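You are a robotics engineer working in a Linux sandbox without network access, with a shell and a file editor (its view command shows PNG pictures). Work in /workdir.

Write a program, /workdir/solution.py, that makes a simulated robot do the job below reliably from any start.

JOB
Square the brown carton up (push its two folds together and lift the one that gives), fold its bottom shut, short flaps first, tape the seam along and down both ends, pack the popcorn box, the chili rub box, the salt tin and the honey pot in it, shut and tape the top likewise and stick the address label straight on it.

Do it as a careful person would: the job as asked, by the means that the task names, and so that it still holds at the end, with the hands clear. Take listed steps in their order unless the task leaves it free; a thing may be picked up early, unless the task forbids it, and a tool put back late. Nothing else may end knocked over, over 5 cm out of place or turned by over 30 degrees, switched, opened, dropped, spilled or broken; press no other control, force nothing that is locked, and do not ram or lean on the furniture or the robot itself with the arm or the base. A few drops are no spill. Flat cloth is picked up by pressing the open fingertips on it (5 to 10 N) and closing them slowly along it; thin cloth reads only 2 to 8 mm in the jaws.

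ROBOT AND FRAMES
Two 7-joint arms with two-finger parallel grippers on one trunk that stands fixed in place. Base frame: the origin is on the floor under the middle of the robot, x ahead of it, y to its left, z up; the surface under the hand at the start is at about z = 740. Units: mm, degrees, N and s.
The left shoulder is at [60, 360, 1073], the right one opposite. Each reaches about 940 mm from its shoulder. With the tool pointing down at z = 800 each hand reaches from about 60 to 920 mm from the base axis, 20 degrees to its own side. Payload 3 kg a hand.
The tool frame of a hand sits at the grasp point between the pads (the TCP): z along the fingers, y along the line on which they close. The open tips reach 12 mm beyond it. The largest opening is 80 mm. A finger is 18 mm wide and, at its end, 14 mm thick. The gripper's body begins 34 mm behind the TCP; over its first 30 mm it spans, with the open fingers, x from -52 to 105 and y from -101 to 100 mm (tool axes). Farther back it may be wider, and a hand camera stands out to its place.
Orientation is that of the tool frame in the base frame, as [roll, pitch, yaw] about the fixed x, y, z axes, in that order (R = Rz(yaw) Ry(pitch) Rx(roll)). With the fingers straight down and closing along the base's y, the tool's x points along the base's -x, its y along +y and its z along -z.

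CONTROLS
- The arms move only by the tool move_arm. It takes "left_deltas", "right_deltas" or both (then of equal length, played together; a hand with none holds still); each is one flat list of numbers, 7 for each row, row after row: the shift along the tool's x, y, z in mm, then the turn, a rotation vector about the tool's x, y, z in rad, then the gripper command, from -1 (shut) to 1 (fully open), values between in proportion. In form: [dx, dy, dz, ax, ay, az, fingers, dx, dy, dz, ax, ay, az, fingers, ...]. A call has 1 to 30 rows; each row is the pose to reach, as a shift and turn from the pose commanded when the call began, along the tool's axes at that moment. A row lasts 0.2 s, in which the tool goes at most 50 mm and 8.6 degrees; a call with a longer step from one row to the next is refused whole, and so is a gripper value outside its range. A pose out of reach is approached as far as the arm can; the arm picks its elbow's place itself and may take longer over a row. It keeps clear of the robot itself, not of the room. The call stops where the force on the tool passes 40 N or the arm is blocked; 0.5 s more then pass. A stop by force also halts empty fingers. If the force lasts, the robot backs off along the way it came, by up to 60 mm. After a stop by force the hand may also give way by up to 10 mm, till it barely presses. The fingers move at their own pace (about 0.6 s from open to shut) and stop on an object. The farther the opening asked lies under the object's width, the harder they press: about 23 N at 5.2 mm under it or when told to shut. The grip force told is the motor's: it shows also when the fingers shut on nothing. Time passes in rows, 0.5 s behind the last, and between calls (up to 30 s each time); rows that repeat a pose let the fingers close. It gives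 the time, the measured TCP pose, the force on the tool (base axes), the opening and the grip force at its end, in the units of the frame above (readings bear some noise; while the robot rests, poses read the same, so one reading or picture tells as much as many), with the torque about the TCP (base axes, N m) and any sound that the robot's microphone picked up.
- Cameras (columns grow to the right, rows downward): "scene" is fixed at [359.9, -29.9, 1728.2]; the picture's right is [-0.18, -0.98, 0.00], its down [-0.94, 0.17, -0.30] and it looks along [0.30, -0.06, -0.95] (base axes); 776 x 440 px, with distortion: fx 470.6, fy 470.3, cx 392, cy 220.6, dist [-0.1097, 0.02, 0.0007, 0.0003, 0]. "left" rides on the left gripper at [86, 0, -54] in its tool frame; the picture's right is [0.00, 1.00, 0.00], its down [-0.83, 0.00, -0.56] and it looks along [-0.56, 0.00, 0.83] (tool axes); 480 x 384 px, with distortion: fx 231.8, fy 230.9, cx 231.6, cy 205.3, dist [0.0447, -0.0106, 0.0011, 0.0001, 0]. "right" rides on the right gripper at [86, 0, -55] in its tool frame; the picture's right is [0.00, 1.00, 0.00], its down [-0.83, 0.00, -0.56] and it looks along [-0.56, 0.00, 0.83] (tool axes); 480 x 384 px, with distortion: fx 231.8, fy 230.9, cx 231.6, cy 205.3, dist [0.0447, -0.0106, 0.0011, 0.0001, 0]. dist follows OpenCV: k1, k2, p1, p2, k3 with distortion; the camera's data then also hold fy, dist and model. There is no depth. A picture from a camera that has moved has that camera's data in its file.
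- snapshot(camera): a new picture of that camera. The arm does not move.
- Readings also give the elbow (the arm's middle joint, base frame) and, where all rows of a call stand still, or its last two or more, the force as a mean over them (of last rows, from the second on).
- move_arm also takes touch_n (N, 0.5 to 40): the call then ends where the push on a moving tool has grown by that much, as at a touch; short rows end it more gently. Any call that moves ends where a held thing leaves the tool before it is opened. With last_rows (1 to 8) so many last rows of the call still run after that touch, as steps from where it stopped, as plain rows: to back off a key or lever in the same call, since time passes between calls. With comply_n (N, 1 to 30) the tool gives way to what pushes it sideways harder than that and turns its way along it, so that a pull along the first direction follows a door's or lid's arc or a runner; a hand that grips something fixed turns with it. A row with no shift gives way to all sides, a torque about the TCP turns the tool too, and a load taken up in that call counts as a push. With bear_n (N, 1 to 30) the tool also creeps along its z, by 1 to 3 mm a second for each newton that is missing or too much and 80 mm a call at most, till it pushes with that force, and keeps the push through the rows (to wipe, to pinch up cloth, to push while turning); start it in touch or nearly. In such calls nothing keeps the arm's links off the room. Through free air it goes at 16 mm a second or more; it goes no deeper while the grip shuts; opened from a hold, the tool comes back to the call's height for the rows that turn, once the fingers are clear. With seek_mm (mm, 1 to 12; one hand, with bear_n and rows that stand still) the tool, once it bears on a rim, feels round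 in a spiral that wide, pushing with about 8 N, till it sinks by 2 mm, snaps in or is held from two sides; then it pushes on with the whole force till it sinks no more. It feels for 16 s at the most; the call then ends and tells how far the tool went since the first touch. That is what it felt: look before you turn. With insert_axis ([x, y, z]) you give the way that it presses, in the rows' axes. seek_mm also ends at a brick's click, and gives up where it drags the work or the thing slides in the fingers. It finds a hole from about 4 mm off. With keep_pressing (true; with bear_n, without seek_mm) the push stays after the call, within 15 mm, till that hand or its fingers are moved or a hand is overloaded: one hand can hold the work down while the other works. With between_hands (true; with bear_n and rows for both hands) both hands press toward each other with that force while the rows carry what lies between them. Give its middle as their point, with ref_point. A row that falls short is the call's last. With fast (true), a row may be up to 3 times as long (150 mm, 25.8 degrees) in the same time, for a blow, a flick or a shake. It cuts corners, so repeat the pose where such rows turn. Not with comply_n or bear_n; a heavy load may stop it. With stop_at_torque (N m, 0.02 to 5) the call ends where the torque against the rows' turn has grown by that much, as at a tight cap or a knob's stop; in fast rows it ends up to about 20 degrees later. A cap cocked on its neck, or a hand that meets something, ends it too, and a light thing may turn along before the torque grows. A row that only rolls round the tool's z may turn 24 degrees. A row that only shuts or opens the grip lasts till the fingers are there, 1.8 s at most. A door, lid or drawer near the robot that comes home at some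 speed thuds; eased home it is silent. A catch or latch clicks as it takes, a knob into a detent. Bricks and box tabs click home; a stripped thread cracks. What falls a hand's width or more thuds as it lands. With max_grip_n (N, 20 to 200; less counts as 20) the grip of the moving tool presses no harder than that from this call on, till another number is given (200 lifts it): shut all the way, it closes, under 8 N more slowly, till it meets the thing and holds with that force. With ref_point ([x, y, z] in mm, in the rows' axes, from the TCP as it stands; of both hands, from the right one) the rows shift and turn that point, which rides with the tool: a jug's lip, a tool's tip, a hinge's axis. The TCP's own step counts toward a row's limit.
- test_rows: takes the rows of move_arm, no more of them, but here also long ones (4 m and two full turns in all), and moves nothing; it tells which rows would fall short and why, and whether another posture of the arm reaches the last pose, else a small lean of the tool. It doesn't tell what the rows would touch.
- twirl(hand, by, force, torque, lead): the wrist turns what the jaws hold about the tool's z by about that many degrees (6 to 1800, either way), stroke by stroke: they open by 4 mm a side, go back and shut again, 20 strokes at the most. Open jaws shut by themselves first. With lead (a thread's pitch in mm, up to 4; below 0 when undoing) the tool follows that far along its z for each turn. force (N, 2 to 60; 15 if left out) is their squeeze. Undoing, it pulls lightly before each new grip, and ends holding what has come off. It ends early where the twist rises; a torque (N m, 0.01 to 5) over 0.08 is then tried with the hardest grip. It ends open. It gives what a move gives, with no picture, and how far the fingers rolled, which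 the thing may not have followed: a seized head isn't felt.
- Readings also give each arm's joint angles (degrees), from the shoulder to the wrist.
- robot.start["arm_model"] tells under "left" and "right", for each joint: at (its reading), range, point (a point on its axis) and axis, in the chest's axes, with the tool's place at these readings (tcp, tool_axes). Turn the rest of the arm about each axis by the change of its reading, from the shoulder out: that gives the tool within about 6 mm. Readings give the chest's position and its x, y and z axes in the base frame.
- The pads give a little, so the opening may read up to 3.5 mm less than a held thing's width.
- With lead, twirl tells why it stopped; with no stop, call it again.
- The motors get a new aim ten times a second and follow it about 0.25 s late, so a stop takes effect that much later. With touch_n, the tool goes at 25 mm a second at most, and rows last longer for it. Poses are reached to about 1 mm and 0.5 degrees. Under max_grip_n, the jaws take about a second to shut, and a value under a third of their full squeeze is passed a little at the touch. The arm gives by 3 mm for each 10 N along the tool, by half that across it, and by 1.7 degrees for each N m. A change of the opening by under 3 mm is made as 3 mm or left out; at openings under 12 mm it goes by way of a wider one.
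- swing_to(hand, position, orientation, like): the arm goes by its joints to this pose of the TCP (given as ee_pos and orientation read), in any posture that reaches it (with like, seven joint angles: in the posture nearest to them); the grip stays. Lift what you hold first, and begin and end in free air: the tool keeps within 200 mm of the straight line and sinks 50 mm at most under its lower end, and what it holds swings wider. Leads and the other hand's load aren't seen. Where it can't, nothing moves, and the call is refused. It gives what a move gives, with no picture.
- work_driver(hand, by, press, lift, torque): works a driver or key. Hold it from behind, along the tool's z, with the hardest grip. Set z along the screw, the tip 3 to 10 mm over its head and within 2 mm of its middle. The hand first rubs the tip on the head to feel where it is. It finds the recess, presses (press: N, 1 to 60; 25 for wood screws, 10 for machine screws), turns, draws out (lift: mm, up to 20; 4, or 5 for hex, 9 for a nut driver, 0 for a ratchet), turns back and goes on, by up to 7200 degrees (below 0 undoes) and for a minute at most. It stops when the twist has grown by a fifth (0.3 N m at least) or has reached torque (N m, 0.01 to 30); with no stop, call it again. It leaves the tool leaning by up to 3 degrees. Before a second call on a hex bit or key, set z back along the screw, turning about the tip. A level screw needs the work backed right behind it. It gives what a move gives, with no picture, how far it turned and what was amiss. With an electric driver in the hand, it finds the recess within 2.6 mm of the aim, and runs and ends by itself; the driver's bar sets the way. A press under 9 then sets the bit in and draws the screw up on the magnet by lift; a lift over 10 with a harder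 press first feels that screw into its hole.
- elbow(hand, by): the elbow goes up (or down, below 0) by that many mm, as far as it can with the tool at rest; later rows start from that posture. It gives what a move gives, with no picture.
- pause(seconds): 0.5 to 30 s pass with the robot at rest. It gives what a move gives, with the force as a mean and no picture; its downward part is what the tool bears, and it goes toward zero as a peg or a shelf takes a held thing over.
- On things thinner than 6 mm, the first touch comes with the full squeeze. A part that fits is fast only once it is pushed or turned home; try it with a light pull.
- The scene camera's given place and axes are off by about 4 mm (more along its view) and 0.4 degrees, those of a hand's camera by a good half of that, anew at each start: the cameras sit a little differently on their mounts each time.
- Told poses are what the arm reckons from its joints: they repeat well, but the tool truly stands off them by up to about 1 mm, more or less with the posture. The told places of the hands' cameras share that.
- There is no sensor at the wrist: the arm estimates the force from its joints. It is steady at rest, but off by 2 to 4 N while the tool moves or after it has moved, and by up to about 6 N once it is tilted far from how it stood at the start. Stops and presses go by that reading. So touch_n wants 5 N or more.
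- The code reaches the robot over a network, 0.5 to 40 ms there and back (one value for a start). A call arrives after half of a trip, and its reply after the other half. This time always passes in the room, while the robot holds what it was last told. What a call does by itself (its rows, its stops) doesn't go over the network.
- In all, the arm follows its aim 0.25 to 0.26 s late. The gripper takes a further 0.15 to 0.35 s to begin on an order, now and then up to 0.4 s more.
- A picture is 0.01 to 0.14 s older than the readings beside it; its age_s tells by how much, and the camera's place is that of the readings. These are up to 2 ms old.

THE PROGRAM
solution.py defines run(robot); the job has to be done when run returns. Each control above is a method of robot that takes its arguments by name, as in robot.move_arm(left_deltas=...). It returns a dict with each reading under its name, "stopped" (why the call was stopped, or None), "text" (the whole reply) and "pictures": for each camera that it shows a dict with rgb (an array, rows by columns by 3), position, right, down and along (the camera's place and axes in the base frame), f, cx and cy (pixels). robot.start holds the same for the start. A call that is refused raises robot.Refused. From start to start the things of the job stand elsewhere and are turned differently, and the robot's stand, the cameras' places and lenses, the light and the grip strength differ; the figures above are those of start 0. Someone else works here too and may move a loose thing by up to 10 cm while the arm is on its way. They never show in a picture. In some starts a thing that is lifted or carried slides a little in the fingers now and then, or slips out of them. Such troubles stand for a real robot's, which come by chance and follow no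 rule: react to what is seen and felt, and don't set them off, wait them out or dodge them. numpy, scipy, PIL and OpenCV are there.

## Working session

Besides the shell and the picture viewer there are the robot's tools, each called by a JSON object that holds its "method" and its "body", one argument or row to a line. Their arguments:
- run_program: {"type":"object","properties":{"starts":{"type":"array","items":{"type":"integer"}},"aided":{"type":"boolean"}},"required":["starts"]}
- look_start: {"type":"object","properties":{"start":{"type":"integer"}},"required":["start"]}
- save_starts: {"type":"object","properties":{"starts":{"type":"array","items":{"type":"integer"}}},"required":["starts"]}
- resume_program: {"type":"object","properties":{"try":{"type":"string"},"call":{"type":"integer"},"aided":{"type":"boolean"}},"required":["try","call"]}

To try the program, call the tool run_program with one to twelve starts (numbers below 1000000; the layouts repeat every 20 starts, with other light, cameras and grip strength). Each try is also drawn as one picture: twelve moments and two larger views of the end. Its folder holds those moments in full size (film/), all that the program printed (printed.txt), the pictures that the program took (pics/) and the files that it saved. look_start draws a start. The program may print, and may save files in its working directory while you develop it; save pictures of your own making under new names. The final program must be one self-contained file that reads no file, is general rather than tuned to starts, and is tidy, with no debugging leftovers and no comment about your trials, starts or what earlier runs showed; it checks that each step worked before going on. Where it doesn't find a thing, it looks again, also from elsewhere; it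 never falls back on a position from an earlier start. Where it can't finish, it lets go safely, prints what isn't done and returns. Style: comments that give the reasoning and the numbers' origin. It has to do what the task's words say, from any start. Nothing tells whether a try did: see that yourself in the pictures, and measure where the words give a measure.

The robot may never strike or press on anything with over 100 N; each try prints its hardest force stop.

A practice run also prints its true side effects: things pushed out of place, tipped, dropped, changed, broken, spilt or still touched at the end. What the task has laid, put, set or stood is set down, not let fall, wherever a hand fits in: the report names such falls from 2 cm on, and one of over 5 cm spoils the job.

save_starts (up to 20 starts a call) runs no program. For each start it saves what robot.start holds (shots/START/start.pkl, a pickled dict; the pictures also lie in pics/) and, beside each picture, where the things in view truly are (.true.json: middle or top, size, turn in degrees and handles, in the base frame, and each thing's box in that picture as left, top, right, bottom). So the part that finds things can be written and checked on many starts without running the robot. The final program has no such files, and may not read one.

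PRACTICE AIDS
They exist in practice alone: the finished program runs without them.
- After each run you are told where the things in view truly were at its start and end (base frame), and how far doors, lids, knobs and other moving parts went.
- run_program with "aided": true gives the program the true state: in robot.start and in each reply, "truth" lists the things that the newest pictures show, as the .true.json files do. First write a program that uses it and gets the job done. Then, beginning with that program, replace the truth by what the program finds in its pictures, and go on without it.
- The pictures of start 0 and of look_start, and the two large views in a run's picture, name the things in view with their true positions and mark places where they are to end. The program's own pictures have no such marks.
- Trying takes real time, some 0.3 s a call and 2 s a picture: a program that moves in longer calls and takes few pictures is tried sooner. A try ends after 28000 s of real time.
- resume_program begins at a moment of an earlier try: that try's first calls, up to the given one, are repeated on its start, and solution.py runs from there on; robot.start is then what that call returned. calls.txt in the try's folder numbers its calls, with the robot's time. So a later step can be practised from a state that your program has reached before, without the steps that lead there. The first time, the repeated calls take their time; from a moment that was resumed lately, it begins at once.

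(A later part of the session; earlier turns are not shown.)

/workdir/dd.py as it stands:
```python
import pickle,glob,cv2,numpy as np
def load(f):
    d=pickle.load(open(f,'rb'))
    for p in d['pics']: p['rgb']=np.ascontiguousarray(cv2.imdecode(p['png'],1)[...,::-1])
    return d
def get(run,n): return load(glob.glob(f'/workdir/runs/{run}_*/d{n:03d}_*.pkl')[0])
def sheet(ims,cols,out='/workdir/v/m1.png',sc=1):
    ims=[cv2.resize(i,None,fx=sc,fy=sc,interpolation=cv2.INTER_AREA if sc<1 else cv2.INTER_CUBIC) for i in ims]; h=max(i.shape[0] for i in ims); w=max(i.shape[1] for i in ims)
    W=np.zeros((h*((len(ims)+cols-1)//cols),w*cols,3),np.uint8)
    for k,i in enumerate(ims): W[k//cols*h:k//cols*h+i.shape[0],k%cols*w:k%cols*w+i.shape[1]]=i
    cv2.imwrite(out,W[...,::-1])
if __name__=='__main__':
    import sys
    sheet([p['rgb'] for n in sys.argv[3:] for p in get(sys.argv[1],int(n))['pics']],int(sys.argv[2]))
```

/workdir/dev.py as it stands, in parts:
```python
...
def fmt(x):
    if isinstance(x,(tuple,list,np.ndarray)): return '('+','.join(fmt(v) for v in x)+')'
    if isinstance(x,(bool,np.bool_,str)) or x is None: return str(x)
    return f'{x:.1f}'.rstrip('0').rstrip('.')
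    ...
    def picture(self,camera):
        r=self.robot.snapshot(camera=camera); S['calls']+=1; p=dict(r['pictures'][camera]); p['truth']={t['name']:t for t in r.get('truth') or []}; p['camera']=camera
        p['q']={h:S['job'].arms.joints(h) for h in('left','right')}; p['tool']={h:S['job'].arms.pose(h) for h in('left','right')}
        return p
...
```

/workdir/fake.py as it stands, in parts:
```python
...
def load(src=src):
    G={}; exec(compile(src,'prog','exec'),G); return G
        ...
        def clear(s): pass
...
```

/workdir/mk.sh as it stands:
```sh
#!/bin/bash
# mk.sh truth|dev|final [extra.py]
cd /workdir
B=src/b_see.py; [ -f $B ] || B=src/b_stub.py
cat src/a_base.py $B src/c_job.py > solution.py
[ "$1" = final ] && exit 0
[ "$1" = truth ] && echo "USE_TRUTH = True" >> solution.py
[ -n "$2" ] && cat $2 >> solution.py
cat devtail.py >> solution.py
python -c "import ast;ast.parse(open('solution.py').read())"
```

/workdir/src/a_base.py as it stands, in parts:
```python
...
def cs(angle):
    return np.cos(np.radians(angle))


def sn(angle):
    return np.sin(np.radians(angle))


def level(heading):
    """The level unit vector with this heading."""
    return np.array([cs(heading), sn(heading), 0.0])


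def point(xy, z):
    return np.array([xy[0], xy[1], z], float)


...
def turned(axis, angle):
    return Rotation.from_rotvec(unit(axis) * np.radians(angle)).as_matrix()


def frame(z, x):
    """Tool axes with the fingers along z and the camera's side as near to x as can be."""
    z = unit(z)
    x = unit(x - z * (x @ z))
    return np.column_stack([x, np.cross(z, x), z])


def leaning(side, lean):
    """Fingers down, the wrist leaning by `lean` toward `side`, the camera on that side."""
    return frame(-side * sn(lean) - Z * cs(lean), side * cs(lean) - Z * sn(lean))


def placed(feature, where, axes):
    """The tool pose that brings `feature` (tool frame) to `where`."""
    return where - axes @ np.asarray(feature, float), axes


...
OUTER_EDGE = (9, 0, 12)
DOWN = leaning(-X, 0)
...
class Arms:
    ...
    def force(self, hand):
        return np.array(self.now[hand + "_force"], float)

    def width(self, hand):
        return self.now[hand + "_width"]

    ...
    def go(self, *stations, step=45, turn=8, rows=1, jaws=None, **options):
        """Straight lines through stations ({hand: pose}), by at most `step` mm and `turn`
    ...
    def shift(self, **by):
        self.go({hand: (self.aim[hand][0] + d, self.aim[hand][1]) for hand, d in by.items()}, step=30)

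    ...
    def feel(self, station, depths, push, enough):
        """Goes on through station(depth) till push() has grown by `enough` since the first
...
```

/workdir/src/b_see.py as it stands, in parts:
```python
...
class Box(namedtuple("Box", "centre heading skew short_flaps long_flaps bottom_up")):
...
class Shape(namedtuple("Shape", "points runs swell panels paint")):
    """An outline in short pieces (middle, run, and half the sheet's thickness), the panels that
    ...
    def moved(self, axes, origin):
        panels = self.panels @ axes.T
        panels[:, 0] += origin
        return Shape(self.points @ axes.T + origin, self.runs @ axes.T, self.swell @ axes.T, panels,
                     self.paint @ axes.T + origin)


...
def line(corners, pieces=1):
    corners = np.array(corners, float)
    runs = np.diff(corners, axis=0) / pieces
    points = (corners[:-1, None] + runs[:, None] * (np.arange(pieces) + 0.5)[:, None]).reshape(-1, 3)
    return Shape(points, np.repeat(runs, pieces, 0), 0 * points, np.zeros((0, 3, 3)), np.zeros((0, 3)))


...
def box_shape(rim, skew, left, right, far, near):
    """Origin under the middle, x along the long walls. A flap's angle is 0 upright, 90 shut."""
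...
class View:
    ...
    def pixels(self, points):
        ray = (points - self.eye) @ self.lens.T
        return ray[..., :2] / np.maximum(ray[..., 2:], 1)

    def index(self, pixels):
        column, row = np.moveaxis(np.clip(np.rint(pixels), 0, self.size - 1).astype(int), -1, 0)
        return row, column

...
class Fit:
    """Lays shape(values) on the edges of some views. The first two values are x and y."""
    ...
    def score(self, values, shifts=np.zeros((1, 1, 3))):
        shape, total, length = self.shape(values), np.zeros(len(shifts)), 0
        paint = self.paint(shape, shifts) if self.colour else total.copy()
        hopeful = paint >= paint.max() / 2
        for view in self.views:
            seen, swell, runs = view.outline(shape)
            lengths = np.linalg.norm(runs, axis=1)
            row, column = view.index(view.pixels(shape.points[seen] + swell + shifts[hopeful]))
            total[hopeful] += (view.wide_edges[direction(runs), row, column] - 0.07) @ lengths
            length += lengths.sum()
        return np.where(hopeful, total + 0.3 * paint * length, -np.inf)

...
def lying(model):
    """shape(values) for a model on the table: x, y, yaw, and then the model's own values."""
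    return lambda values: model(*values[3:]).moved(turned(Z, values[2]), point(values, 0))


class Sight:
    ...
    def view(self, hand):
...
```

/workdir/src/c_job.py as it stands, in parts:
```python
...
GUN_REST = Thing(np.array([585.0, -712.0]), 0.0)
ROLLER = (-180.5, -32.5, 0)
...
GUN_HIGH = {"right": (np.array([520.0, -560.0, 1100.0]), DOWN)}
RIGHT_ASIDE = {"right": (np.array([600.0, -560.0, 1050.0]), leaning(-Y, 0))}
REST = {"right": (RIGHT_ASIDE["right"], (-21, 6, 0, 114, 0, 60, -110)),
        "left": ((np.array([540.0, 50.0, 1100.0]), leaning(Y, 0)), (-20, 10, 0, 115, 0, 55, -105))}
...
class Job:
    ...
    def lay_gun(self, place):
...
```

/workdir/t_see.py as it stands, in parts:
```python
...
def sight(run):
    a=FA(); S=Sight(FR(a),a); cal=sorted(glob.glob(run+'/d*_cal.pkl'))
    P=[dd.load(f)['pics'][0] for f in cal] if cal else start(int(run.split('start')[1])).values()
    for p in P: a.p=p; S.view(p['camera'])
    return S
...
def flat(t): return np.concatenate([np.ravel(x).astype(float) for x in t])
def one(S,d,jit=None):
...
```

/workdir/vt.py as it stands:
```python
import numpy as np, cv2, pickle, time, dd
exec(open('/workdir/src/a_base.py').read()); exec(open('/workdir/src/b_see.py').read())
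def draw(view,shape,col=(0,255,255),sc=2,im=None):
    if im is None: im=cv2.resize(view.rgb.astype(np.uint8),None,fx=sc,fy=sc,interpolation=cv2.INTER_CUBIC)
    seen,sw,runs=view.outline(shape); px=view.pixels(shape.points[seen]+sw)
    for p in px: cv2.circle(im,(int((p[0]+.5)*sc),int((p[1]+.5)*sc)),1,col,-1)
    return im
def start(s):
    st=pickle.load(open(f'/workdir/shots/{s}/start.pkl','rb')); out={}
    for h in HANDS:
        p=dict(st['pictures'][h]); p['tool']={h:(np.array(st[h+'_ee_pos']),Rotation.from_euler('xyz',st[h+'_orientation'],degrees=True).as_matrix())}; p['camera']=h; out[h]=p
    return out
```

```bash
cd /workdir && export OMP_NUM_THREADS=1 && grep -v '^      q' runs/065_start42/log.txt | tail -22 | cut -c1-200; python - <<'E'
from t_see import *
run='runs/065_start42'; S=sight(run); d=dd.load(glob.glob(run+'/d039*')[0]); out,V=one(S,d); print(fmt(out),fmt(d['true']))
def sh(b): return box_shape(b.rim,b.skew,*b.long_flaps,*b.short_flaps).moved(turned(Z,b.heading),point(b.centre,0))
ims=[draw(v,sh(out)) for v in V]
dd.sheet(ims,2,sc=0.8)
E
```

```text
[240] d31 good honey pot ((807.7,133.8),0,752,46,98) ERR (-0.3,-0.2,1) s0.80 p1.00
[242] d32 good honey pot ((809,133.3),0,752,46,100) ERR (1,-0.7,1) s0.54 p0.89
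   [248] honey pot L (1.4,0.5,-0.4) R (-0.8,-2.2,-0.1) w 47.9 79.7
   [251] stow_good:1006 STOP stopped in row 12 (left hand): the force on the tool changed by as much as was asked; the commanded pose now lies on the row's line, as far along as the tool got []
   [251] touched L (1.5,2.8,0) R (0.4,-1.7,-0.7) w 47.9 79.7
   [253] packed L (0.5,1.7,-1.6) R (0,-2.5,-1.5) w 64.9 79.7
[258] d35 box  ((598.3,-237.6),55.5,-0.1,(-0.3,0.2),(-72.3,-73.3),False) ERR (-1.8,-1,0.5,-0.5,-0.3,0.2,0.2,-1.7) s0.82
[266] d36 box  ((598.7,-237.3),55.5,0.1,(87.1,91.7),(-71.7,-73.2),False) ERR (-1.5,-0.7,0.5,-0.3,-2.1,-1.3,0.7,-1.6) s0.94
[274] d37 box  ((597.8,-237.3),55.7,-0.3,(88,92),(8.1,6),False) ERR (-1.3,0.3,0.7,-0.7,-1.2,-0.9,0.8,-1.3) s0.77
[284] d38 box  ((601.8,-216.1),9.9,0.4,(89.4,93.1),(6.7,-0.1),False) ERR (-1.1,-0.6,-0.1,0,0.3,0.2,-0.5,-0.1) s0.86
[293] d39 box  ((600.9,-216.4),9.7,1,(90,90),(-23.8,41.8),False) ERR (-2,-0.9,-0.3,0.6,0.8,-2.8,-64.6,0.5) s0.78
LET GO Trouble('the long flaps stand up again')
[304] d40 box  ((601.2,-216.1),9.8,0.9,(84,83.1),(41.7,41.9),False) ERR (-1.6,-0.6,-0.2,0.5,-5.2,-9.7,0.9,0.6) s0.90
[313] d41 box  ((601.1,-216.3),9.4,1.1,(90,90),(-24.3,42),False) ERR (-1.7,-0.8,-0.6,0.7,0.8,-2.8,-65.8,-0) s0.78
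LET GO Trouble('the long flaps stand up again')
[324] d42 box  ((601.3,-216),9.7,0.9,(84.7,83.5),(41.9,41.1),False) ERR (-1.6,-0.5,-0.3,0.5,-4.5,-9.3,0.4,-0.9) s0.91
[333] d43 box  ((601.2,-216.1),9.6,0.9,(90,90),(-24.8,42),False) ERR (-1.6,-1.6,-0.4,0.5,0.8,-2.8,-66.3,-0) s0.78
LET GO Trouble('the long flaps stand up again')
[344] d44 box  ((601.2,-216),9.7,1,(83.9,83.4),(41.8,42),False) ERR (-1.7,-1.5,-0.3,0.6,-5.3,-9.4,0.3,-0) s0.89
[353] d45 box  ((601,-215.9),9.4,1.1,(90,90),(-24.8,42.1),False) ERR (-1.8,-0.4,-0.6,0.7,0.8,-2.8,-66.3,0.1) s0.78
LET GO Trouble('the long flaps stand up again')
real 1005 cpu 35
((600.9,-216.4),9.7,1,(90,90),(-23.8,41.8),False) ((602.8,-215.5),10,0.4,(89.2,92.8),(40.8,41.3),False)
```

View /workdir/v/m1.png

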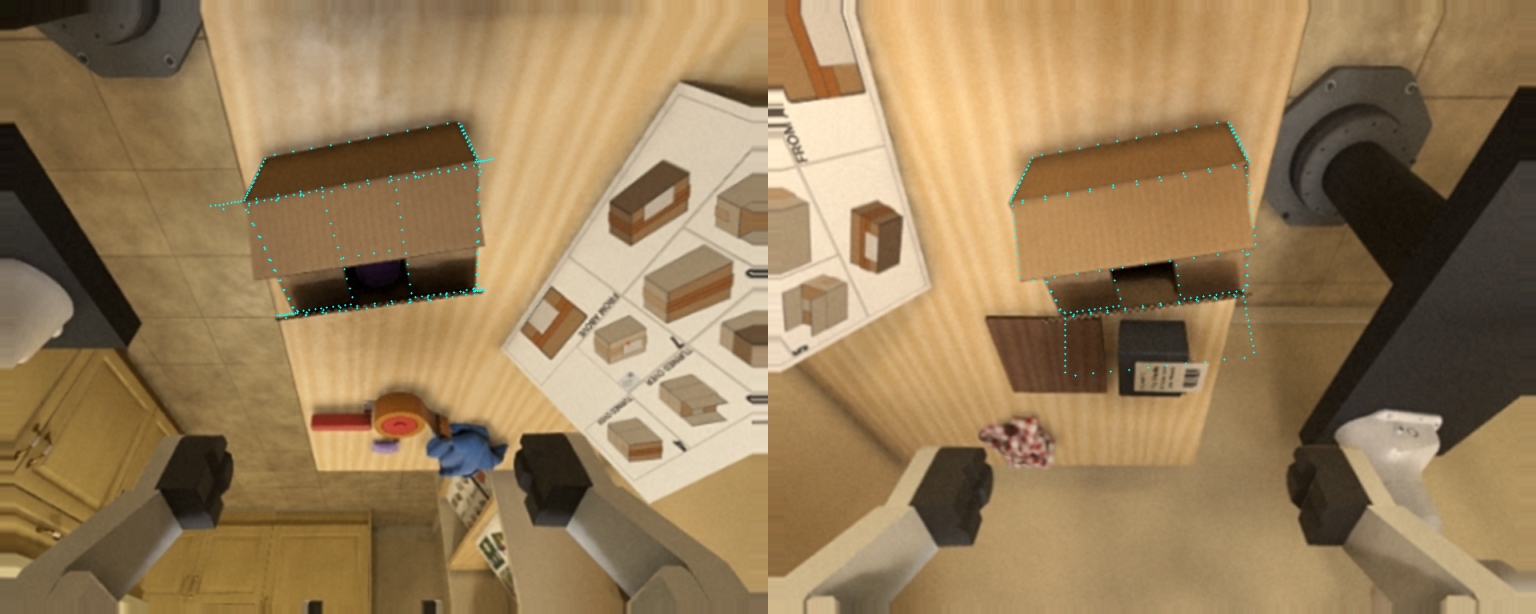

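```bash
cd /workdir && export OMP_NUM_THREADS=1 && python - <<'E'
from t_see import *
run='runs/065_start42'; S=sight(run); d=dd.load(glob.glob(run+'/d039*')[0]); out,V=one(S,d)
for VV in (V,V[:1],V[1:]):
    fit=Fit(VV,lying(lambda *a: box_shape(847.5,*a,90,90)))
    print([ (a,int(fit.score(np.array([601.2,-216.1,9.7,0.9,a,41.8]))[0])) for a in (-40,-30,-25,-20,-10,0,20,35,38,40,42,45,50)])
E
```

```text
[(-40, 545), (-30, 564), (-25, 621), (-20, 575), (-10, 569), (0, 557), (20, 533), (35, 600), (38, 605), (40, 627), (42, 635), (45, 601), (50, 579)]
[(-40, 277), (-30, 296), (-25, 350), (-20, 304), (-10, 303), (0, 298), (20, 271), (35, 340), (38, 343), (40, 344), (42, 340), (45, 339), (50, 337)]
[(-40, 268), (-30, 268), (-25, 271), (-20, 271), (-10, 266), (0, 258), (20, 261), (35, 259), (38, 262), (40, 283), (42, 295), (45, 262), (50, 242)]
```

```bash
cd /workdir && export OMP_NUM_THREADS=1 && nproc && cat > t_box.py <<'E'
from t_see import *
from multiprocessing import Pool
def job(run):
    S=sight(run); R=[]; rng=np.random.default_rng(1)
    for f in sorted(glob.glob(run+'/d*_box.pkl')+glob.glob(run+'/d*_sleeve.pkl')):
        d=dd.load(f)
        if d['true'] is None: continue
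        a=rng.uniform(0,360); t=time.time(); out,V=one(S,d,np.array([J*cs(a),J*sn(a),rng.uniform(-.15,.15)*J])); t=time.time()-t
        e=np.full(8,np.nan)
        if out is not None: x=(flat(out)-flat(d['true']))[:8]; e[:len(x)]=x
        R.append((f,e,S.support,t,d['kind']))
    return R
J=float(sys.argv[1])
runs=[r for p in sys.argv[2:] for r in sorted(glob.glob(f'runs/{p}*'))]
with Pool(4) as P: R=[x for r in P.map(job,runs) for x in r]
for f,e,s,t,k in R:
    lim=np.array([4,4,1.5,3,12,12,8,8])
    if np.isnan(e[0]) or (abs(np.nan_to_num(e))>lim).any(): print(f,fmt(e),round(s,2))
for k in('box','sleeve'):
    E=np.array([r[1] for r in R if r[4]==k]); print(k,len(E),'rms',fmt(np.sqrt(np.nanmean(np.clip(E,-8,8)**2,0))[:8 if k=='box' else 4]),'t',np.mean([r[3] for r in R]).round(1),'min sup',min(r[2] for r in R if r[4]==k).round(2))
E
python t_box.py 0 065 060 061 062 2>&1 | grep -v Warn | tail -20
```

```text
1
  E=np.array([r[1] for r in R if r[4]==k]); print(k,len(E),'rms',fmt(np.sqrt(np.nanmean(np.clip(E,-8,8)**2,0))[:8 if k=='box' else 4]),'t',np.mean([r[3] for r in R]).round(1),'min sup',min(r[2] for r in R if r[4]==k).round(2))
runs/065_start42/d007_sleeve.pkl (-4.1,0.2,0.8,0.5,nan,nan,nan,nan) 0.79
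runs/065_start42/d039_box.pkl (-2,-0.9,-0.3,0.6,0.8,-2.8,-64.6,0.5) 0.78
runs/065_start42/d041_box.pkl (-1.7,-0.8,-0.6,0.7,0.8,-2.8,-65.8,-0) 0.78
runs/065_start42/d043_box.pkl (-1.6,-1.6,-0.4,0.5,0.8,-2.8,-66.3,-0) 0.78
runs/065_start42/d045_box.pkl (-1.8,-0.4,-0.6,0.7,0.8,-2.8,-66.3,0.1) 0.78
runs/065_start46/d015_box.pkl (0.9,1,0.1,0.6,-3.8,2.3,-77.4,-1.2) 0.77
runs/065_start48/d021_box.pkl (1.2,-3.9,-0.4,-0.8,-1.5,-1.9,-115.1,-114.4) 0.63
runs/065_start48/d024_box.pkl (1.6,-2.7,0.5,-0.9,8.6,-4.7,-86.5,-114) 0.68
runs/065_start50/d006_sleeve.pkl (-1.6,4.3,-0.1,-0.5,nan,nan,nan,nan) 0.77
runs/065_start50/d039_box.pkl (0.8,1,-0.3,0.4,-2.5,-1.3,-65.4,1.1) 0.73
runs/065_start53/d007_sleeve.pkl (-4.2,1.6,1,0.1,nan,nan,nan,nan) 0.83
box 141 rms (1,1.3,0.4,0.5,2.1,2.1,2.2,1.4) t 2.4 min sup 0.63
sleeve 39 rms (1.9,1.8,0.5,0.5) t 2.4 min sup 0.7
```

```bash
cd /workdir && export OMP_NUM_THREADS=1 && python - <<'E'
s=open('src/b_see.py').read()
s=s.replace("""    return Shape(points, np.repeat(runs, pieces, 0), 0 * points, np.zeros((0, 3, 3)), np.zeros((0, 3)))""",
"""    return Shape(points, np.repeat(runs, pieces, 0), 0 * points + 0.005 * Z, np.zeros((0, 3, 3)), np.zeros((0, 3)))""")
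s=s.replace("""            lengths = np.linalg.norm(runs, axis=1)
            row, column = view.index(view.pixels(shape.points[seen] + swell + shifts[hopeful]))""",
"""            sight, normal = shape.points[seen] - view.eye, shape.swell[seen]
            facing = abs(np.sum(sight * normal, 1)) / np.linalg.norm(sight, axis=1) / np.linalg.norm(normal, axis=1)
            lengths = np.linalg.norm(runs, axis=1) * np.minimum(1, facing / 0.15)
            row, column = view.index(view.pixels(shape.points[seen] + swell + shifts[hopeful]))""")
open('src/b_see.py','w').write(s)
E
sed -i 's/with Pool(4) as P: R=\[x for r in P.map(job,runs) for x in r\]/R=[x for r in map(job,runs) for x in r]/' t_box.py; timeout 570 python -W ignore t_box.py 0 065 2>&1 | tail -20
```

```text
runs/065_start42/d007_sleeve.pkl (-4.1,0.2,0.8,0.5,nan,nan,nan,nan) 0.79
runs/065_start48/d021_box.pkl (1.3,-2.9,-0.3,-0.9,-1.5,-1.9,-86.7,-86.4) 0.69
runs/065_start48/d024_box.pkl (1.2,-1.9,0.8,-1.4,1.2,-5.8,-85.8,-20.9) 0.73
runs/065_start50/d006_sleeve.pkl (-1.6,4.3,-0.1,-0.5,nan,nan,nan,nan) 0.77
runs/065_start53/d007_sleeve.pkl (-4.1,1.6,1,0.1,nan,nan,nan,nan) 0.83
box 124 rms (1,1.4,0.4,0.5,1.9,2.2,2.1,1.5) t 1.2 min sup 0.66
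sleeve 34 rms (1.8,1.8,0.5,0.5) t 1.2 min sup 0.69
```

```bash
cd /workdir && export OMP_NUM_THREADS=1 && grep -v '^      q' runs/065_start48/log.txt | sed -n 42,75p | cut -c1-170; python - <<'E'
import dd,glob
ims=[]
for n in (21,24,27):
    f=glob.glob(f'runs/065_start48/d{n:03d}*')[0]; print(f); d=dd.load(f); ims+=[p['rgb'][40:260,100:380] for p in d['pics']]
dd.sheet(ims,2,sc=1.8)
E
```

```text
   [193] 42 L (1.3,-2.1,15.5) R (-7.4,-3.5,-2.1) w 80.0 22.3
   [194] 36 L (3.8,-0.9,14.9) R (-13.5,-6,2.3) w 79.8 22.3
   [195] 30 L (5.2,-0.5,14.6) R (-17.3,-6.3,10.3) w 79.5 22.6
   [196] 30 L (6.2,-0.8,14.3) R (-21.2,-7,14.7) w 79.2 23.2
LET GO Trouble('the tape is not cut')
   [199] let_go:1163 STOP None ['heard: snap']
[214] d21 box  ((605.3,-215.2),11.6,-1.5,(90,90),(-24.7,-24.2),True) ERR (1.2,-3.9,-0.4,-0.8,-1.5,-1.9,-115.1,-114.4) s0.63
[216] d22 gun  ((585.8,-713),-1) ERR (-3.2,-1,-1) s1.00 p1.00
   feel tape_seam -15 (15.8,18.9,22)
[224] d23 gun  ((586.6,-713.7),-0.9) ERR (-2.4,-1.7,-0.9) s0.97 p1.00
   sag -1.0
   [231] free L (-1.1,0.6,25.4) R (-1.4,-2.7,-3.6) w 79.8 22.0
   feel tape_seam -118 (5.2,6.5)
   feel tape_seam 9 (0.1,-0.3,1.8,9.1)
   [240] top L (-0.8,0.1,26) R (-1.7,-2.9,5.2) w 79.8 22.0
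   [241] mid L (-0.1,-0.3,25.2) R (0,-1.4,6.7) w 79.8 22.0
   feel tape_seam -11 (14.3,17.5)
   [247] round L (-4.7,0.9,21.9) R (-1.1,-3.9,-3.9) w 80.0 22.0
   [248] down L (-0.2,0.3,21) R (-7.9,-3.7,-2.3) w 80.0 22.3
   [249] 50 L (-0.3,0,21.3) R (-5.1,-5.3,-5.7) w 80.0 22.3
   [250] 42 L (0,0.2,21.2) R (-6.4,-3.1,-4.4) w 80.0 22.3
   [251] 36 L (1.3,1.2,20.8) R (-13.5,-7.2,2.8) w 80.0 22.3
   [252] 30 L (2.7,0.5,20.3) R (-17.9,-5.1,8.7) w 80.0 22.6
   [253] 30 L (3.8,0.3,19.8) R (-20.7,-5.5,13.9) w 80.0 23.2
LET GO Trouble('the tape is not cut')
   [256] let_go:1163 STOP None ['heard: snap']
[271] d24 box  ((606.6,-211),12.5,-1.6,(100.1,87.1),(3.9,-23.8),True) ERR (1.6,-2.7,0.5,-0.9,8.6,-4.7,-86.5,-114) s0.68
[273] d25 gun  ((582,-714.6),-0.7) ERR (-4,-2.6,-0.7) s1.00 p1.00
   feel tape_seam -13 (19.1,22)
[280] d26 gun  ((586.9,-713.6),-0.6) ERR (0.9,-1.6,-0.6) s0.88 p1.00
   sag -0.75
   [287] free L (0,-1.4,23.3) R (-2,-3.9,-5.1) w 79.8 22.0
   feel tape_seam -118 (5,6.6)
   feel tape_seam 7 (-0.4,0.8,-0.1,2,7.9)
runs/065_start48/d021_box.pkl
runs/065_start48/d024_box.pkl
runs/065_start48/d027_box.pkl
```

View /workdir/v/m1.png

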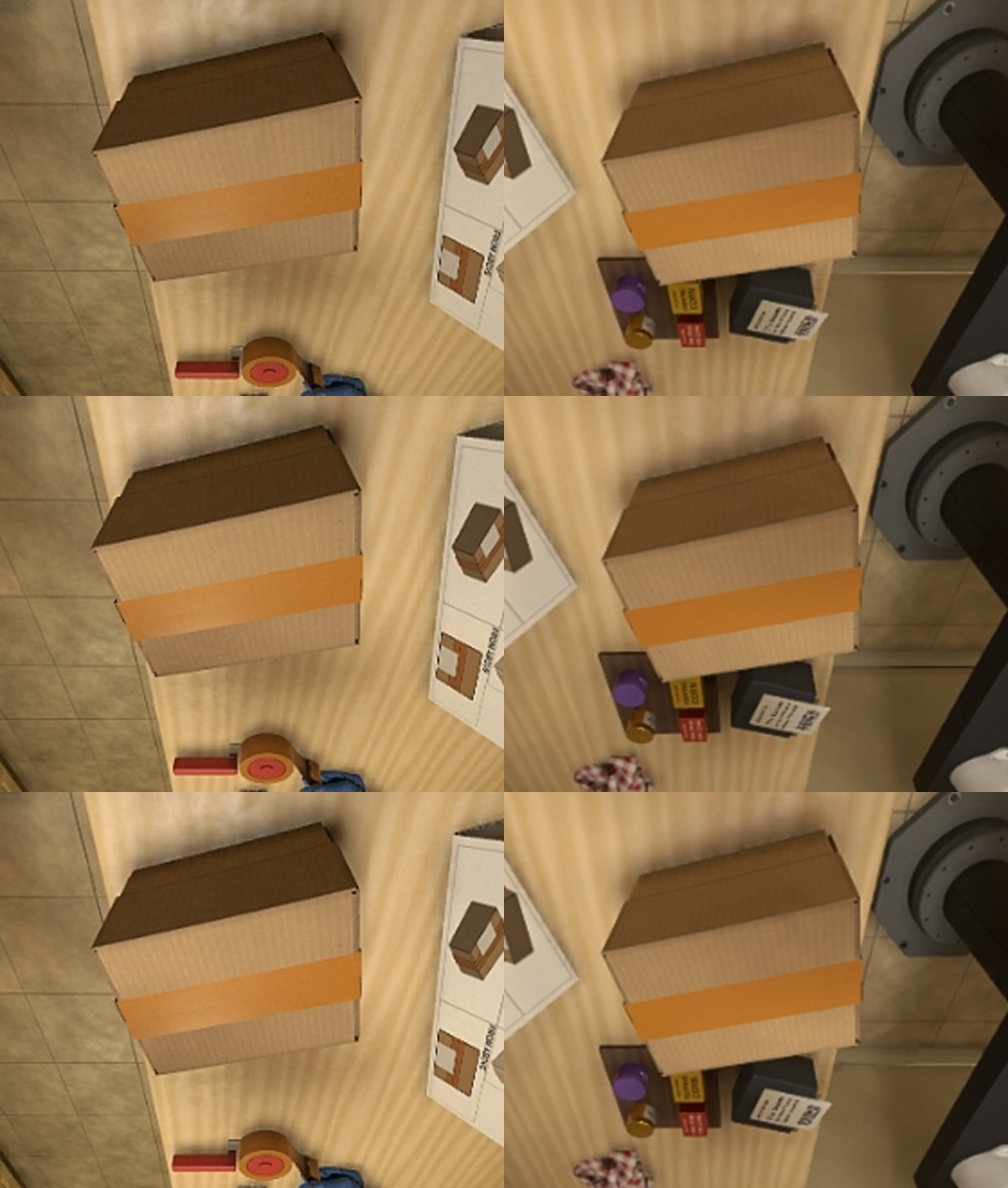

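```bash
cd /workdir && grep ' box ' runs/065_start43/log.txt | tail -4 | cut -c1-120; grep ' box ' runs/065_start48/log.txt | sed -n 4,6p | cut -c1-120; sed -n '191p' runs/065_start48/calls.txt;  sed -n '305p' runs/065_start43/calls.txt
```

```text
[289] d39 box  ((601.6,-215.3),10.6,0.8,(90,90),(41.7,41.9),False) ERR (-0.3,-0.2,-0.4,-0.2,-0.9,-1,1.1,0.7) s0.93
[335] d42 box  ((602.6,-215.6),10.6,1.3,(90,90),(90,90),False) ERR (-0.4,-0.5,-0.4,0.3,-0.9,-1,-0.4,-0.3) s0.70
[360] d47 box  ((600.8,-215.3),10.9,1,(90,90),(90,90),False) ERR (-0.1,-0.2,-0.1,-0,-0.9,-1,-0.3,-0.2) s0.78
[371] d49 box  ((600.7,-215.6),10.7,1.4,(90,90),(90,90),False) ERR (-0.2,-0.5,-0.3,0.4,-0.9,-1,-0.3,-0.2) s0.82
[106] d13 box  ((602.5,-217.9),10.1,-0.9,(90,90),(51.7,52.1),True) ERR (0.9,-2.2,0.1,-0.4,0.2,-1.9,-1,-0.6) s0.89
[146] d16 box  ((603,-218.1),10,-1.1,(90,90),(52.6,53),True) ERR (1.6,-2.3,0,-0.4,0.2,-1.8,-0.7,-0.3) s0.85
[214] d21 box  ((605.3,-215.2),11.6,-1.5,(90,90),(-24.7,-24.2),True) ERR (1.2,-3.9,-0.4,-0.8,-1.5,-1.9,-115.1,-114.4) s0
191 361.1 s move_arm
305 613.9 s move_arm
```

```bash
cd /workdir && cat > x6.py <<'E'
def experiment(robot):
    j=Job(robot); arms=j.arms; arms.opening={'left':80,'right':0}
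    late=arms.now['time']>500
    box,sag=(Box(np.array([601.6,-215.3]),10.6,.8,(90,90),(42,42),False),-0.5) if late else (Box(np.array([603,-218.1]),10,-1,(90,90),(52,52),True),-1)
    top, run, left = point(box.centre, box.rim + 2), -level(box.heading), level(box.heading + 90)
    def hold_both(along, up):
        return {"left": placed(OUTER_EDGE, top + run * along + Z * up, frame(-Z * cs(20) - run * sn(20), run))}
    def hold_side(up, outward=0):
        return {"left": placed(OUTER_EDGE, top + left * (60 + outward) + run * outward + Z * up, leaning(left, 30))}
    def gun(along, up, tilt, aside=0):
        where, axes = placed(ROLLER, top + run * along - left * aside + Z * up, frame(left, Z * cs(tilt) + run * sn(tilt)))
        return {"right": (where, axes @ turned(Y, -sag))}
    def show(t): print(t,dev.fmt([arms.force('right')@run,arms.force('right')[2]]),arms.width('right'),*arms.sounds); arms.sounds.clear()
    def g(*at,**k): arms.go(gun(*at),**k); show(at)
    if late:
        g(-135,-55,-10,step=6); g(-124,-55,-10,step=3); g(-112,-55,-10,step=3)
        g(-112,-40,-10,step=4); g(-113,-22,-10,step=4); g(-119,-5,-10,step=4); g(-123,5,-10,step=4); g(-121,14,-10,step=4); g(-113,20,-5,step=4)
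        g(-104,22,0,step=6); g(-104,9,0,step=3); g(8,9,0,step=6)
        arms.go(hold_both(85, 20), step=6)
        arms.go(hold_both(150, 100), hold_side(80, 60), hold_side(25))
        arms.feel(hold_side, (15, -9, -11, -13, -15), lambda: arms.force('left')[2], 16)
        arms.go(*[gun(along, 9 + up, tilt) for along, up, tilt in ((40, 0, 5), (60, 0, 10), (80, 2, 10), (100, 3, 10))],rows=3); show('top')
        for at in ((112,13,15),(122,13,15),(132,6,30),(134,-5,55),(128,-10,62)): g(*at,rows=3)
        g(118,-10,62,step=4); g(118,-35,62,step=4); g(118,-62,62,step=4)
        for at in ((118.3,-62,58),(118.6,-62,54),(119,-62,50)): g(*at,step=4,turn=3)
        g(130,-62,50,step=5); g(140,-62,50,step=5); g(160,-50,40,step=5); g(180,-40,30,step=5); g(175,20,20); g(170,90,10)
    else:
        for at in ((120,-62,56),(122,-62,50),(123,-62,46),(124,-62,42),(126,-62,40),(128,-66,40),(130,-70,40),(134,-72,36),(140,-72,30),(160,-60,30),(180,-40,30),(175,20,20),(170,90,10)): g(*at,step=4,turn=3)
    arms.go({"right": (np.array([520.0, -450.0, 1150.0]), frame(left, Z)), **hold_side(120)})
    pics=[]
    with suppress(Trouble):
        arms.go({'left':(np.array([470.,-40,1060]),leaning(Y,0))},{'left':(np.array([430.,-50,box.rim-20]),frame(-Y*sn(60)-Z*cs(60),Z))})
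    pics.append(j.sight.picture('left'))
    dev.SAVE('mark',pics)
E
./mk.sh dev x6.py
```

```text
(no output)
```

{"method": "resume_program", "body": {
  "try": "065_start48",
  "call": 191,
  "aided": true
}}

```text
start 48: the program ran to its end; ended at 393 s after 16 calls; force stops 1, the hardest at 40 N; side effects: parcel gun is still touched; picture: runs/068_start48/film.png
truly, at the start (base frame, mm): brown carton middle [569.0, -193.0, 742.0], turned -75.0 degrees; popcorn box middle [695.0, 52.0, 771.0], turned -89.0 degrees; brown carton inside top [524.0, -205.0, 818.0], turned -75.0 degrees; chili rub box middle [694.0, 158.0, 768.0], turned -89.0 degrees; salt tin middle [791.0, 56.0, 772.0], turned -89.0 degrees; honey pot middle [790.0, 156.0, 775.0], turned -89.0 degrees; address label middle [526.0, 79.0, 815.0], turned -107.0 degrees; brown carton back bottom flap middle [521.0, -362.0, 751.0], turned to 0.0 degrees (shut 90.0, open 0.0); brown carton back wall middle [609.0, -337.0, 751.0], turned to 178.0 degrees (shut 90.0, open 0.0); brown carton right bottom flap middle [534.0, -394.0, 744.0], turned to -0.0 degrees (shut 90.0, open 0.0); brown carton right wall middle [619.0, -371.0, 744.0], turned to 2.0 degrees (shut 90.0, open 0.0); label feeder middle [551.0, 71.0, 777.0], turned -107.0 degrees; brown carton back top flap middle [697.0, -313.0, 751.0], turned to 0.0 degrees (shut 90.0, open 0.0); brown carton right top flap middle [703.0, -348.0, 744.0], turned to -0.0 degrees (shut 90.0, open 0.0); brown carton front bottom flap middle [481.0, -217.0, 742.0], turned to 0.0 degrees (shut 90.0, open 0.0); gift board middle [743.0, 105.0, 746.0], turned -89.0 degrees
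truly, at the end (base frame, mm): brown carton middle [590.0, -139.0, 869.0], turned -169.0 degrees; popcorn box middle [695.0, 52.0, 771.0], turned -89.0 degrees; brown carton inside top [604.0, -214.0, 916.0], turned -169.0 degrees; chili rub box middle [694.0, 158.0, 768.0], turned -89.0 degrees; salt tin middle [791.0, 56.0, 772.0], turned -89.0 degrees; honey pot middle [790.0, 156.0, 775.0], turned -89.0 degrees; address label middle [526.0, 79.0, 815.0], turned -107.0 degrees; red tape gun middle [537.0, -446.0, 1112.0], turned -15.0 degrees; brown carton right wall middle [493.0, -235.0, 869.0], turned to 89.3 degrees (shut 90.0, open 0.0); brown carton right bottom flap middle [531.0, -228.0, 917.0], turned to 91.9 degrees (shut 90.0, open 0.0); label feeder middle [551.0, 71.0, 777.0], turned -107.0 degrees; brown carton front bottom flap middle [597.0, -176.0, 922.0], turned to 90.4 degrees (shut 90.0, open 0.0); brown carton front top flap middle [590.0, -140.0, 778.0], turned to 1.6 degrees (shut 90.0, open 0.0); brown carton right top flap middle [493.0, -235.0, 782.0], turned to -0.0 degrees (shut 90.0, open 0.0); brown carton back bottom flap middle [610.0, -252.0, 922.0], turned to 90.2 degrees (shut 90.0, open 0.0); brown carton left bottom flap middle [675.0, -200.0, 917.0], turned to 91.5 degrees (shut 90.0, open 0.0)
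truly, parts that move: brown carton back bottom flap turns from 90 (shut) to 0 (open) degrees: 0 at the start, -0.1 to 90.5 on the way, 90.2 at the end; brown carton back wall turns from 90 (shut) to 0 (open) degrees: 178 at the start, 45 to 178 on the way, 90.7 at the end; brown carton right bottom flap turns from 90 (shut) to 0 (open) degrees: -0 at the start, -0.3 to 151.9 on the way, 91.9 at the end; brown carton right wall turns from 90 (shut) to 0 (open) degrees: 2 at the start, 2 to 135 on the way, 89.3 at the end; brown carton back top flap turns from 90 (shut) to 0 (open) degrees: 0 at the start, -0.3 to 2 on the way, 1 at the end; brown carton right top flap turns from 90 (shut) to 0 (open) degrees: -0 at the start, -0 to -0 on the way, -0 at the end; brown carton front bottom flap turns from 90 (shut) to 0 (open) degrees: 0 at the start, 0 to 90.4 on the way, 90.4 at the end; brown carton left top flap turns from 90 (shut) to 0 (open) degrees: 0 at the start, 0 to 0 on the way, 0 at the end
(120, -62, 56) (7.8,-5.5) 22.6
(122, -62, 50) (4.7,-4.8) 22.6
(123, -62, 46) (3.3,-4.4) 22.6
(124, -62, 42) (5.4,-4.8) 22.6 snap
(126, -62, 40) (4.6,-5.8) 22.3
(128, -66, 40) (2.9,-4) 22.3
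(130, -70, 40) (4.1,-3.6) 22.0
(134, -72, 36) (9.5,-1.8) 22.0
(140, -72, 30) (12.9,2.2) 22.0
(160, -60, 30) (1.1,-5.3) 22.0
(180, -40, 30) (2.4,-3.5) 22.0
(175, 20, 20) (3,-5) 22.0
(170, 90, 10) (3.8,-5.2) 22.0
```

{"method": "resume_program", "body": {
  "try": "065_start43",
  "call": 305,
  "aided": true
}}

```text
start 43: the program ran to its end; ended at 642 s after 16 calls; force stops 1, the hardest at 40 N; side effects: parcel front top is still touched; parcel gun is still touched; picture: runs/069_start43/film.png
truly, at the start (base frame, mm): brown carton middle [612.0, -211.0, 742.0], turned -81.0 degrees; popcorn box middle [699.0, 35.0, 771.0], turned -89.0 degrees; brown carton inside top [565.0, -218.0, 818.0], turned -81.0 degrees; chili rub box middle [698.0, 141.0, 768.0], turned -89.0 degrees; salt tin middle [795.0, 39.0, 772.0], turned -89.0 degrees; honey pot middle [794.0, 139.0, 775.0], turned -89.0 degrees; address label middle [520.0, 43.0, 815.0], turned -74.0 degrees; label feeder middle [545.0, 50.0, 777.0], turned -74.0 degrees; brown carton back bottom flap middle [546.0, -373.0, 751.0], turned to 0.0 degrees (shut 90.0, open 0.0); brown carton front bottom flap middle [522.0, -226.0, 742.0], turned to 0.0 degrees (shut 90.0, open 0.0); brown carton left bottom flap middle [520.0, -190.0, 748.0], turned to 0.0 degrees (shut 90.0, open 0.0); brown carton back wall middle [636.0, -358.0, 751.0], turned to 178.0 degrees (shut 90.0, open 0.0); brown carton left wall middle [606.0, -176.0, 748.0], turned to 2.0 degrees (shut 90.0, open 0.0); gift board middle [747.0, 88.0, 746.0], turned -89.0 degrees; brown carton left top flap middle [692.0, -162.0, 748.0], turned to 0.0 degrees (shut 90.0, open 0.0); brown carton back top flap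 middle [726.0, -343.0, 751.0], turned to 0.0 degrees (shut 90.0, open 0.0)
truly, at the end (base frame, mm): brown carton middle [586.0, -140.0, 795.0], turned 11.0 degrees; popcorn box middle [611.0, -261.0, 762.0], turned -168.0 degrees; brown carton inside top [600.0, -216.0, 748.0], turned 11.0 degrees; chili rub box middle [600.0, -211.0, 761.0], turned -169.0 degrees; salt tin middle [611.0, -257.0, 801.0], turned -168.0 degrees; honey pot middle [598.0, -205.0, 800.0], turned -168.0 degrees; address label middle [520.0, 43.0, 815.0], turned -74.0 degrees; brown carton front top flap middle [593.0, -178.0, 848.0], turned to 90.4 degrees (shut 90.0, open 0.0); red tape gun middle [643.0, -205.0, 1003.0], turned 122.0 degrees; brown carton left top flap middle [529.0, -229.0, 843.0], turned to 91.0 degrees (shut 90.0, open 0.0); brown carton back top flap middle [610.0, -253.0, 848.0], turned to 90.4 degrees (shut 90.0, open 0.0); brown carton front bottom flap middle [593.0, -178.0, 742.0], turned to 90.0 degrees (shut 90.0, open 0.0); brown carton left wall middle [492.0, -236.0, 795.0], turned to 89.0 degrees (shut 90.0, open 0.0); brown carton left bottom flap middle [529.0, -229.0, 745.0], turned to 89.7 degrees (shut 90.0, open 0.0); brown carton back wall middle [617.0, -291.0, 795.0], turned to 91.0 degrees (shut 90.0, open 0.0); label feeder middle [545.0, 50.0, 777.0], turned -74.0 degrees
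truly, parts that move: brown carton back bottom flap turns from 90 (shut) to 0 (open) degrees: 0 at the start, 0 to 90.4 on the way, 90 at the end; brown carton front bottom flap turns from 90 (shut) to 0 (open) degrees: 0 at the start, 0 to 90.5 on the way, 90 at the end; brown carton left bottom flap turns from 90 (shut) to 0 (open) degrees: 0 at the start, 0 to 154.2 on the way, 89.7 at the end; brown carton back wall turns from 90 (shut) to 0 (open) degrees: 178 at the start, 45 to 178 on the way, 91 at the end; brown carton left wall turns from 90 (shut) to 0 (open) degrees: 2 at the start, 2 to 135 on the way, 89 at the end; brown carton left top flap turns from 90 (shut) to 0 (open) degrees: 0 at the start, 0 to 150.2 on the way, 91 at the end; brown carton back top flap turns from 90 (shut) to 0 (open) degrees: 0 at the start, -120.9 to 90.4 on the way, 90.4 at the end; brown carton front top flap turns from 90 (shut) to 0 (open) degrees: 0 at the start, -122.4 to 90.4 on the way, 90.4 at the end
(-135, -55, -10) (3.9,-10.3) 21.9
(-124, -55, -10) (1.2,-11) 21.9
(-112, -55, -10) (-1.9,-11) 22.6 rip
(-112, -40, -10) (-1.8,-11.1) 22.6 snap rip
(-113, -22, -10) (-0.2,-10.3) 22.6 rip
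(-119, -5, -10) (1.6,-9.6) 22.5
(-123, 5, -10) (4.1,-10.9) 21.9
(-121, 14, -10) (2.8,-9.9) 21.9
(-113, 20, -5) (2.3,-8.9) 21.9
(-104, 22, 0) (3.4,-9.4) 21.9
(-104, 9, 0) (1.7,-2.2) 21.9 rip
(8, 9, 0) (3,0.5) 21.9 rip rip rip
EXC Trouble('stopped in row 8 (left hand): the force on the tool passed its limit at 40 N (the readings are from after the stop); the commanded pose is now the measured one') ['feel2:128', 'feel:185']
```

```bash
cd /workdir && python - <<'E'
s=open('x6.py').read()
a=s.index("    if late:\n"); 
s=s[:a]+'''    g(-135,-55,-10,step=6); g(-124,-55,-10,step=3)
    for al in (-120,-116,-112): g(al,-55,-10,step=3)
    for up in (-52,-49,-46,-43,-40,-35,-30): g(-112,up,-10,step=3)
    g(-113,-22,-10,step=4); g(-119,-5,-10,step=4); g(-123,5,-10,step=4); g(-121,14,-10,step=4); g(-113,20,-5,step=4)
    g(-104,22,0,step=6); g(-104,9,0,step=3); g(8,9,0,step=6)
    arms.go(hold_both(85, 20), step=6)
    arms.go(hold_both(150, 100), hold_side(80, 60), hold_side(25))
    arms.feel(hold_side, (15, -3,-5,-7,-9, -11, -13, -15), lambda: arms.force('left')[2], 16)
    arms.go(*[gun(along, 9 + up, tilt) for along, up, tilt in ((40, 0, 5), (60, 0, 10), (80, 2, 10), (100, 3, 10))],rows=3); show('top')
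    arms.go(*[gun(*at) for at in ((112,13,15),(122,13,15),(132,6,30),(134,-5,55),(128,-10,62))],rows=3); show('round')
    g(118,-10,62,step=4); g(118,-62,62,step=4)
    for at in ((120,-62,56),(122,-62,50),(123,-62,46),(124,-62,42),(125,-62,39)): g(*at,step=4,turn=3)
    g(145,-62,39,step=5); g(180,-40,30,step=5); g(170,90,10)
    arms.go({"right": (np.array([520.0, -450.0, 1150.0]), frame(left, Z)), **hold_side(120)})
    arms.go(GUN_HIGH); j.lay_gun(GUN_REST); show('laid')
    arms.go({'left':REST['left'][0]})
    pics=[]
    with suppress(Trouble):
        arms.go({'right':(np.array([430.,-400,1000]),DOWN)},{'right':(point(top+175*run,900),leaning(run,0))},jaws={'right':80}); pics.append(j.sight.picture('right'))
        arms.shift(right=120*Z)
        arms.go(RIGHT_ASIDE,{'right':(point(top-175*run,1000),leaning(-run,-5))},{'right':(point(top-175*run,900),leaning(-run,-5))})
    pics.append(j.sight.picture('right'))
    dev.SAVE('mark',pics)
'''
open('x6.py','w').write(s)
E
./mk.sh dev x6.py
```

```text
(no output)
```

{"method": "resume_program", "body": {
  "try": "065_start43",
  "call": 305,
  "aided": true
}}

```text
start 43: the program ran to its end; ended at 699 s after 48 calls; force stops 0; side effects: none; picture: runs/070_start43/film.png
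truly, at the start (base frame, mm): brown carton middle [612.0, -211.0, 742.0], turned -81.0 degrees; popcorn box middle [699.0, 35.0, 771.0], turned -89.0 degrees; brown carton inside top [565.0, -218.0, 818.0], turned -81.0 degrees; chili rub box middle [698.0, 141.0, 768.0], turned -89.0 degrees; salt tin middle [795.0, 39.0, 772.0], turned -89.0 degrees; honey pot middle [794.0, 139.0, 775.0], turned -89.0 degrees; address label middle [520.0, 43.0, 815.0], turned -74.0 degrees; label feeder middle [545.0, 50.0, 777.0], turned -74.0 degrees; brown carton back bottom flap middle [546.0, -373.0, 751.0], turned to 0.0 degrees (shut 90.0, open 0.0); brown carton front bottom flap middle [522.0, -226.0, 742.0], turned to 0.0 degrees (shut 90.0, open 0.0); brown carton left bottom flap middle [520.0, -190.0, 748.0], turned to 0.0 degrees (shut 90.0, open 0.0); brown carton back wall middle [636.0, -358.0, 751.0], turned to 178.0 degrees (shut 90.0, open 0.0); brown carton left wall middle [606.0, -176.0, 748.0], turned to 2.0 degrees (shut 90.0, open 0.0); gift board middle [747.0, 88.0, 746.0], turned -89.0 degrees; brown carton left top flap middle [692.0, -162.0, 748.0], turned to 0.0 degrees (shut 90.0, open 0.0); brown carton back top flap middle [726.0, -343.0, 751.0], turned to 0.0 degrees (shut 90.0, open 0.0)
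truly, at the end (base frame, mm): brown carton middle [586.0, -140.0, 795.0], turned 11.0 degrees; address label middle [520.0, 43.0, 815.0], turned -74.0 degrees; brown carton right top flap middle [674.0, -202.0, 843.0], turned to 91.0 degrees (shut 90.0, open 0.0); brown carton right wall middle [712.0, -195.0, 795.0], turned to 89.0 degrees (shut 90.0, open 0.0); brown carton back top flap middle [610.0, -253.0, 848.0], turned to 90.2 degrees (shut 90.0, open 0.0); brown carton front top flap middle [593.0, -178.0, 848.0], turned to 90.4 degrees (shut 90.0, open 0.0); brown carton back wall middle [617.0, -291.0, 795.0], turned to 91.0 degrees (shut 90.0, open 0.0); carton leaflet middle [979.0, -310.0, 873.0], turned -100.0 degrees; brown carton left top flap middle [529.0, -229.0, 843.0], turned to 91.0 degrees (shut 90.0, open 0.0); brown carton left wall middle [492.0, -236.0, 795.0], turned to 89.0 degrees (shut 90.0, open 0.0); label feeder middle [545.0, 50.0, 777.0], turned -74.0 degrees; gift board middle [747.0, 88.0, 746.0], turned -89.0 degrees
truly, parts that move: brown carton back bottom flap turns from 90 (shut) to 0 (open) degrees: 0 at the start, 0 to 0 on the way, 0 at the end; brown carton front bottom flap turns from 90 (shut) to 0 (open) degrees: 0 at the start, 0 to 0 on the way, 0 at the end; brown carton left bottom flap turns from 90 (shut) to 0 (open) degrees: 0 at the start, 0 to 0 on the way, 0 at the end; brown carton back wall turns from 90 (shut) to 0 (open) degrees: 178 at the start, 91 to 178 on the way, 91 at the end; brown carton left wall turns from 90 (shut) to 0 (open) degrees: 2 at the start, 2 to 89 on the way, 89 at the end; brown carton left top flap turns from 90 (shut) to 0 (open) degrees: 0 at the start, 0 to 91 on the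 way, 91 at the end; brown carton back top flap turns from 90 (shut) to 0 (open) degrees: 0 at the start, 0 to 90.4 on the way, 90.2 at the end; brown carton front top flap turns from 90 (shut) to 0 (open) degrees: 90.4 at the start, 90.4 to 90.4 on the way, 90.4 at the end
(-135, -55, -10) (3.9,-10.3) 21.9
(-124, -55, -10) (1,-10.9) 21.9
(-120, -55, -10) (-1.2,-8.8) 22.1 rip
(-116, -55, -10) (-1.7,-9.3) 22.3
(-112, -55, -10) (-2.6,-10.2) 22.6
(-112, -52, -10) (-3.8,-11.4) 22.6
(-112, -49, -10) (-1.8,-9.7) 22.6 snap rip
(-112, -46, -10) (-1.8,-10.2) 22.6
(-112, -43, -10) (-2.2,-9.5) 22.6
(-112, -40, -10) (-1.4,-9.9) 22.6
(-112, -35, -10) (-1.5,-10.1) 22.6 rip
(-112, -30, -10) (0.1,-11.8) 22.6
(-113, -22, -10) (0.6,-9.5) 22.6
(-119, -5, -10) (1.1,-10.6) 22.5
(-123, 5, -10) (3.4,-11.5) 21.9
(-121, 14, -10) (2.3,-11.3) 21.9
(-113, 20, -5) (2.7,-11.1) 21.9
(-104, 22, 0) (4,-9.7) 21.9
(-104, 9, 0) (5.4,-0.3) 21.9 rip
(8, 9, 0) (1.6,0.9) 21.9 rip rip rip
top (3.3,-7.5) 21.9 rip rip
round (3,-7.9) 21.9
(118, -10, 62) (7.7,-11.4) 22.6 rip
(118, -62, 62) (8,-7.9) 22.6 rip snap rip
(120, -62, 56) (6.6,-8.2) 22.6
(122, -62, 50) (2.7,-7.9) 22.6
(123, -62, 46) (3.8,-10.2) 22.6
(124, -62, 42) (3.5,-10.1) 22.6
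(125, -62, 39) (3.9,-9.1) 22.6
(145, -62, 39) (2.4,-10.5) 22.6
(180, -40, 30) (5.2,-9.6) 22.6
(170, 90, 10) (1.9,-10.5) 21.9 snap
laid (-0.5,1.4) 59.8
```

```bash
cd /workdir && cat runs/070*/log.txt | cut -c1-150; python - <<'E'
import dd,glob
d=dd.load(sorted(glob.glob('runs/070*/d*_mark.pkl'))[-1]); dd.sheet([p['rgb'] for p in d['pics']],2,sc=1.4)
E
```

```text
   feel experiment -3 (27.5)
   [36] g:1233 STOP None ['heard: snap']
real 219 cpu 1
```

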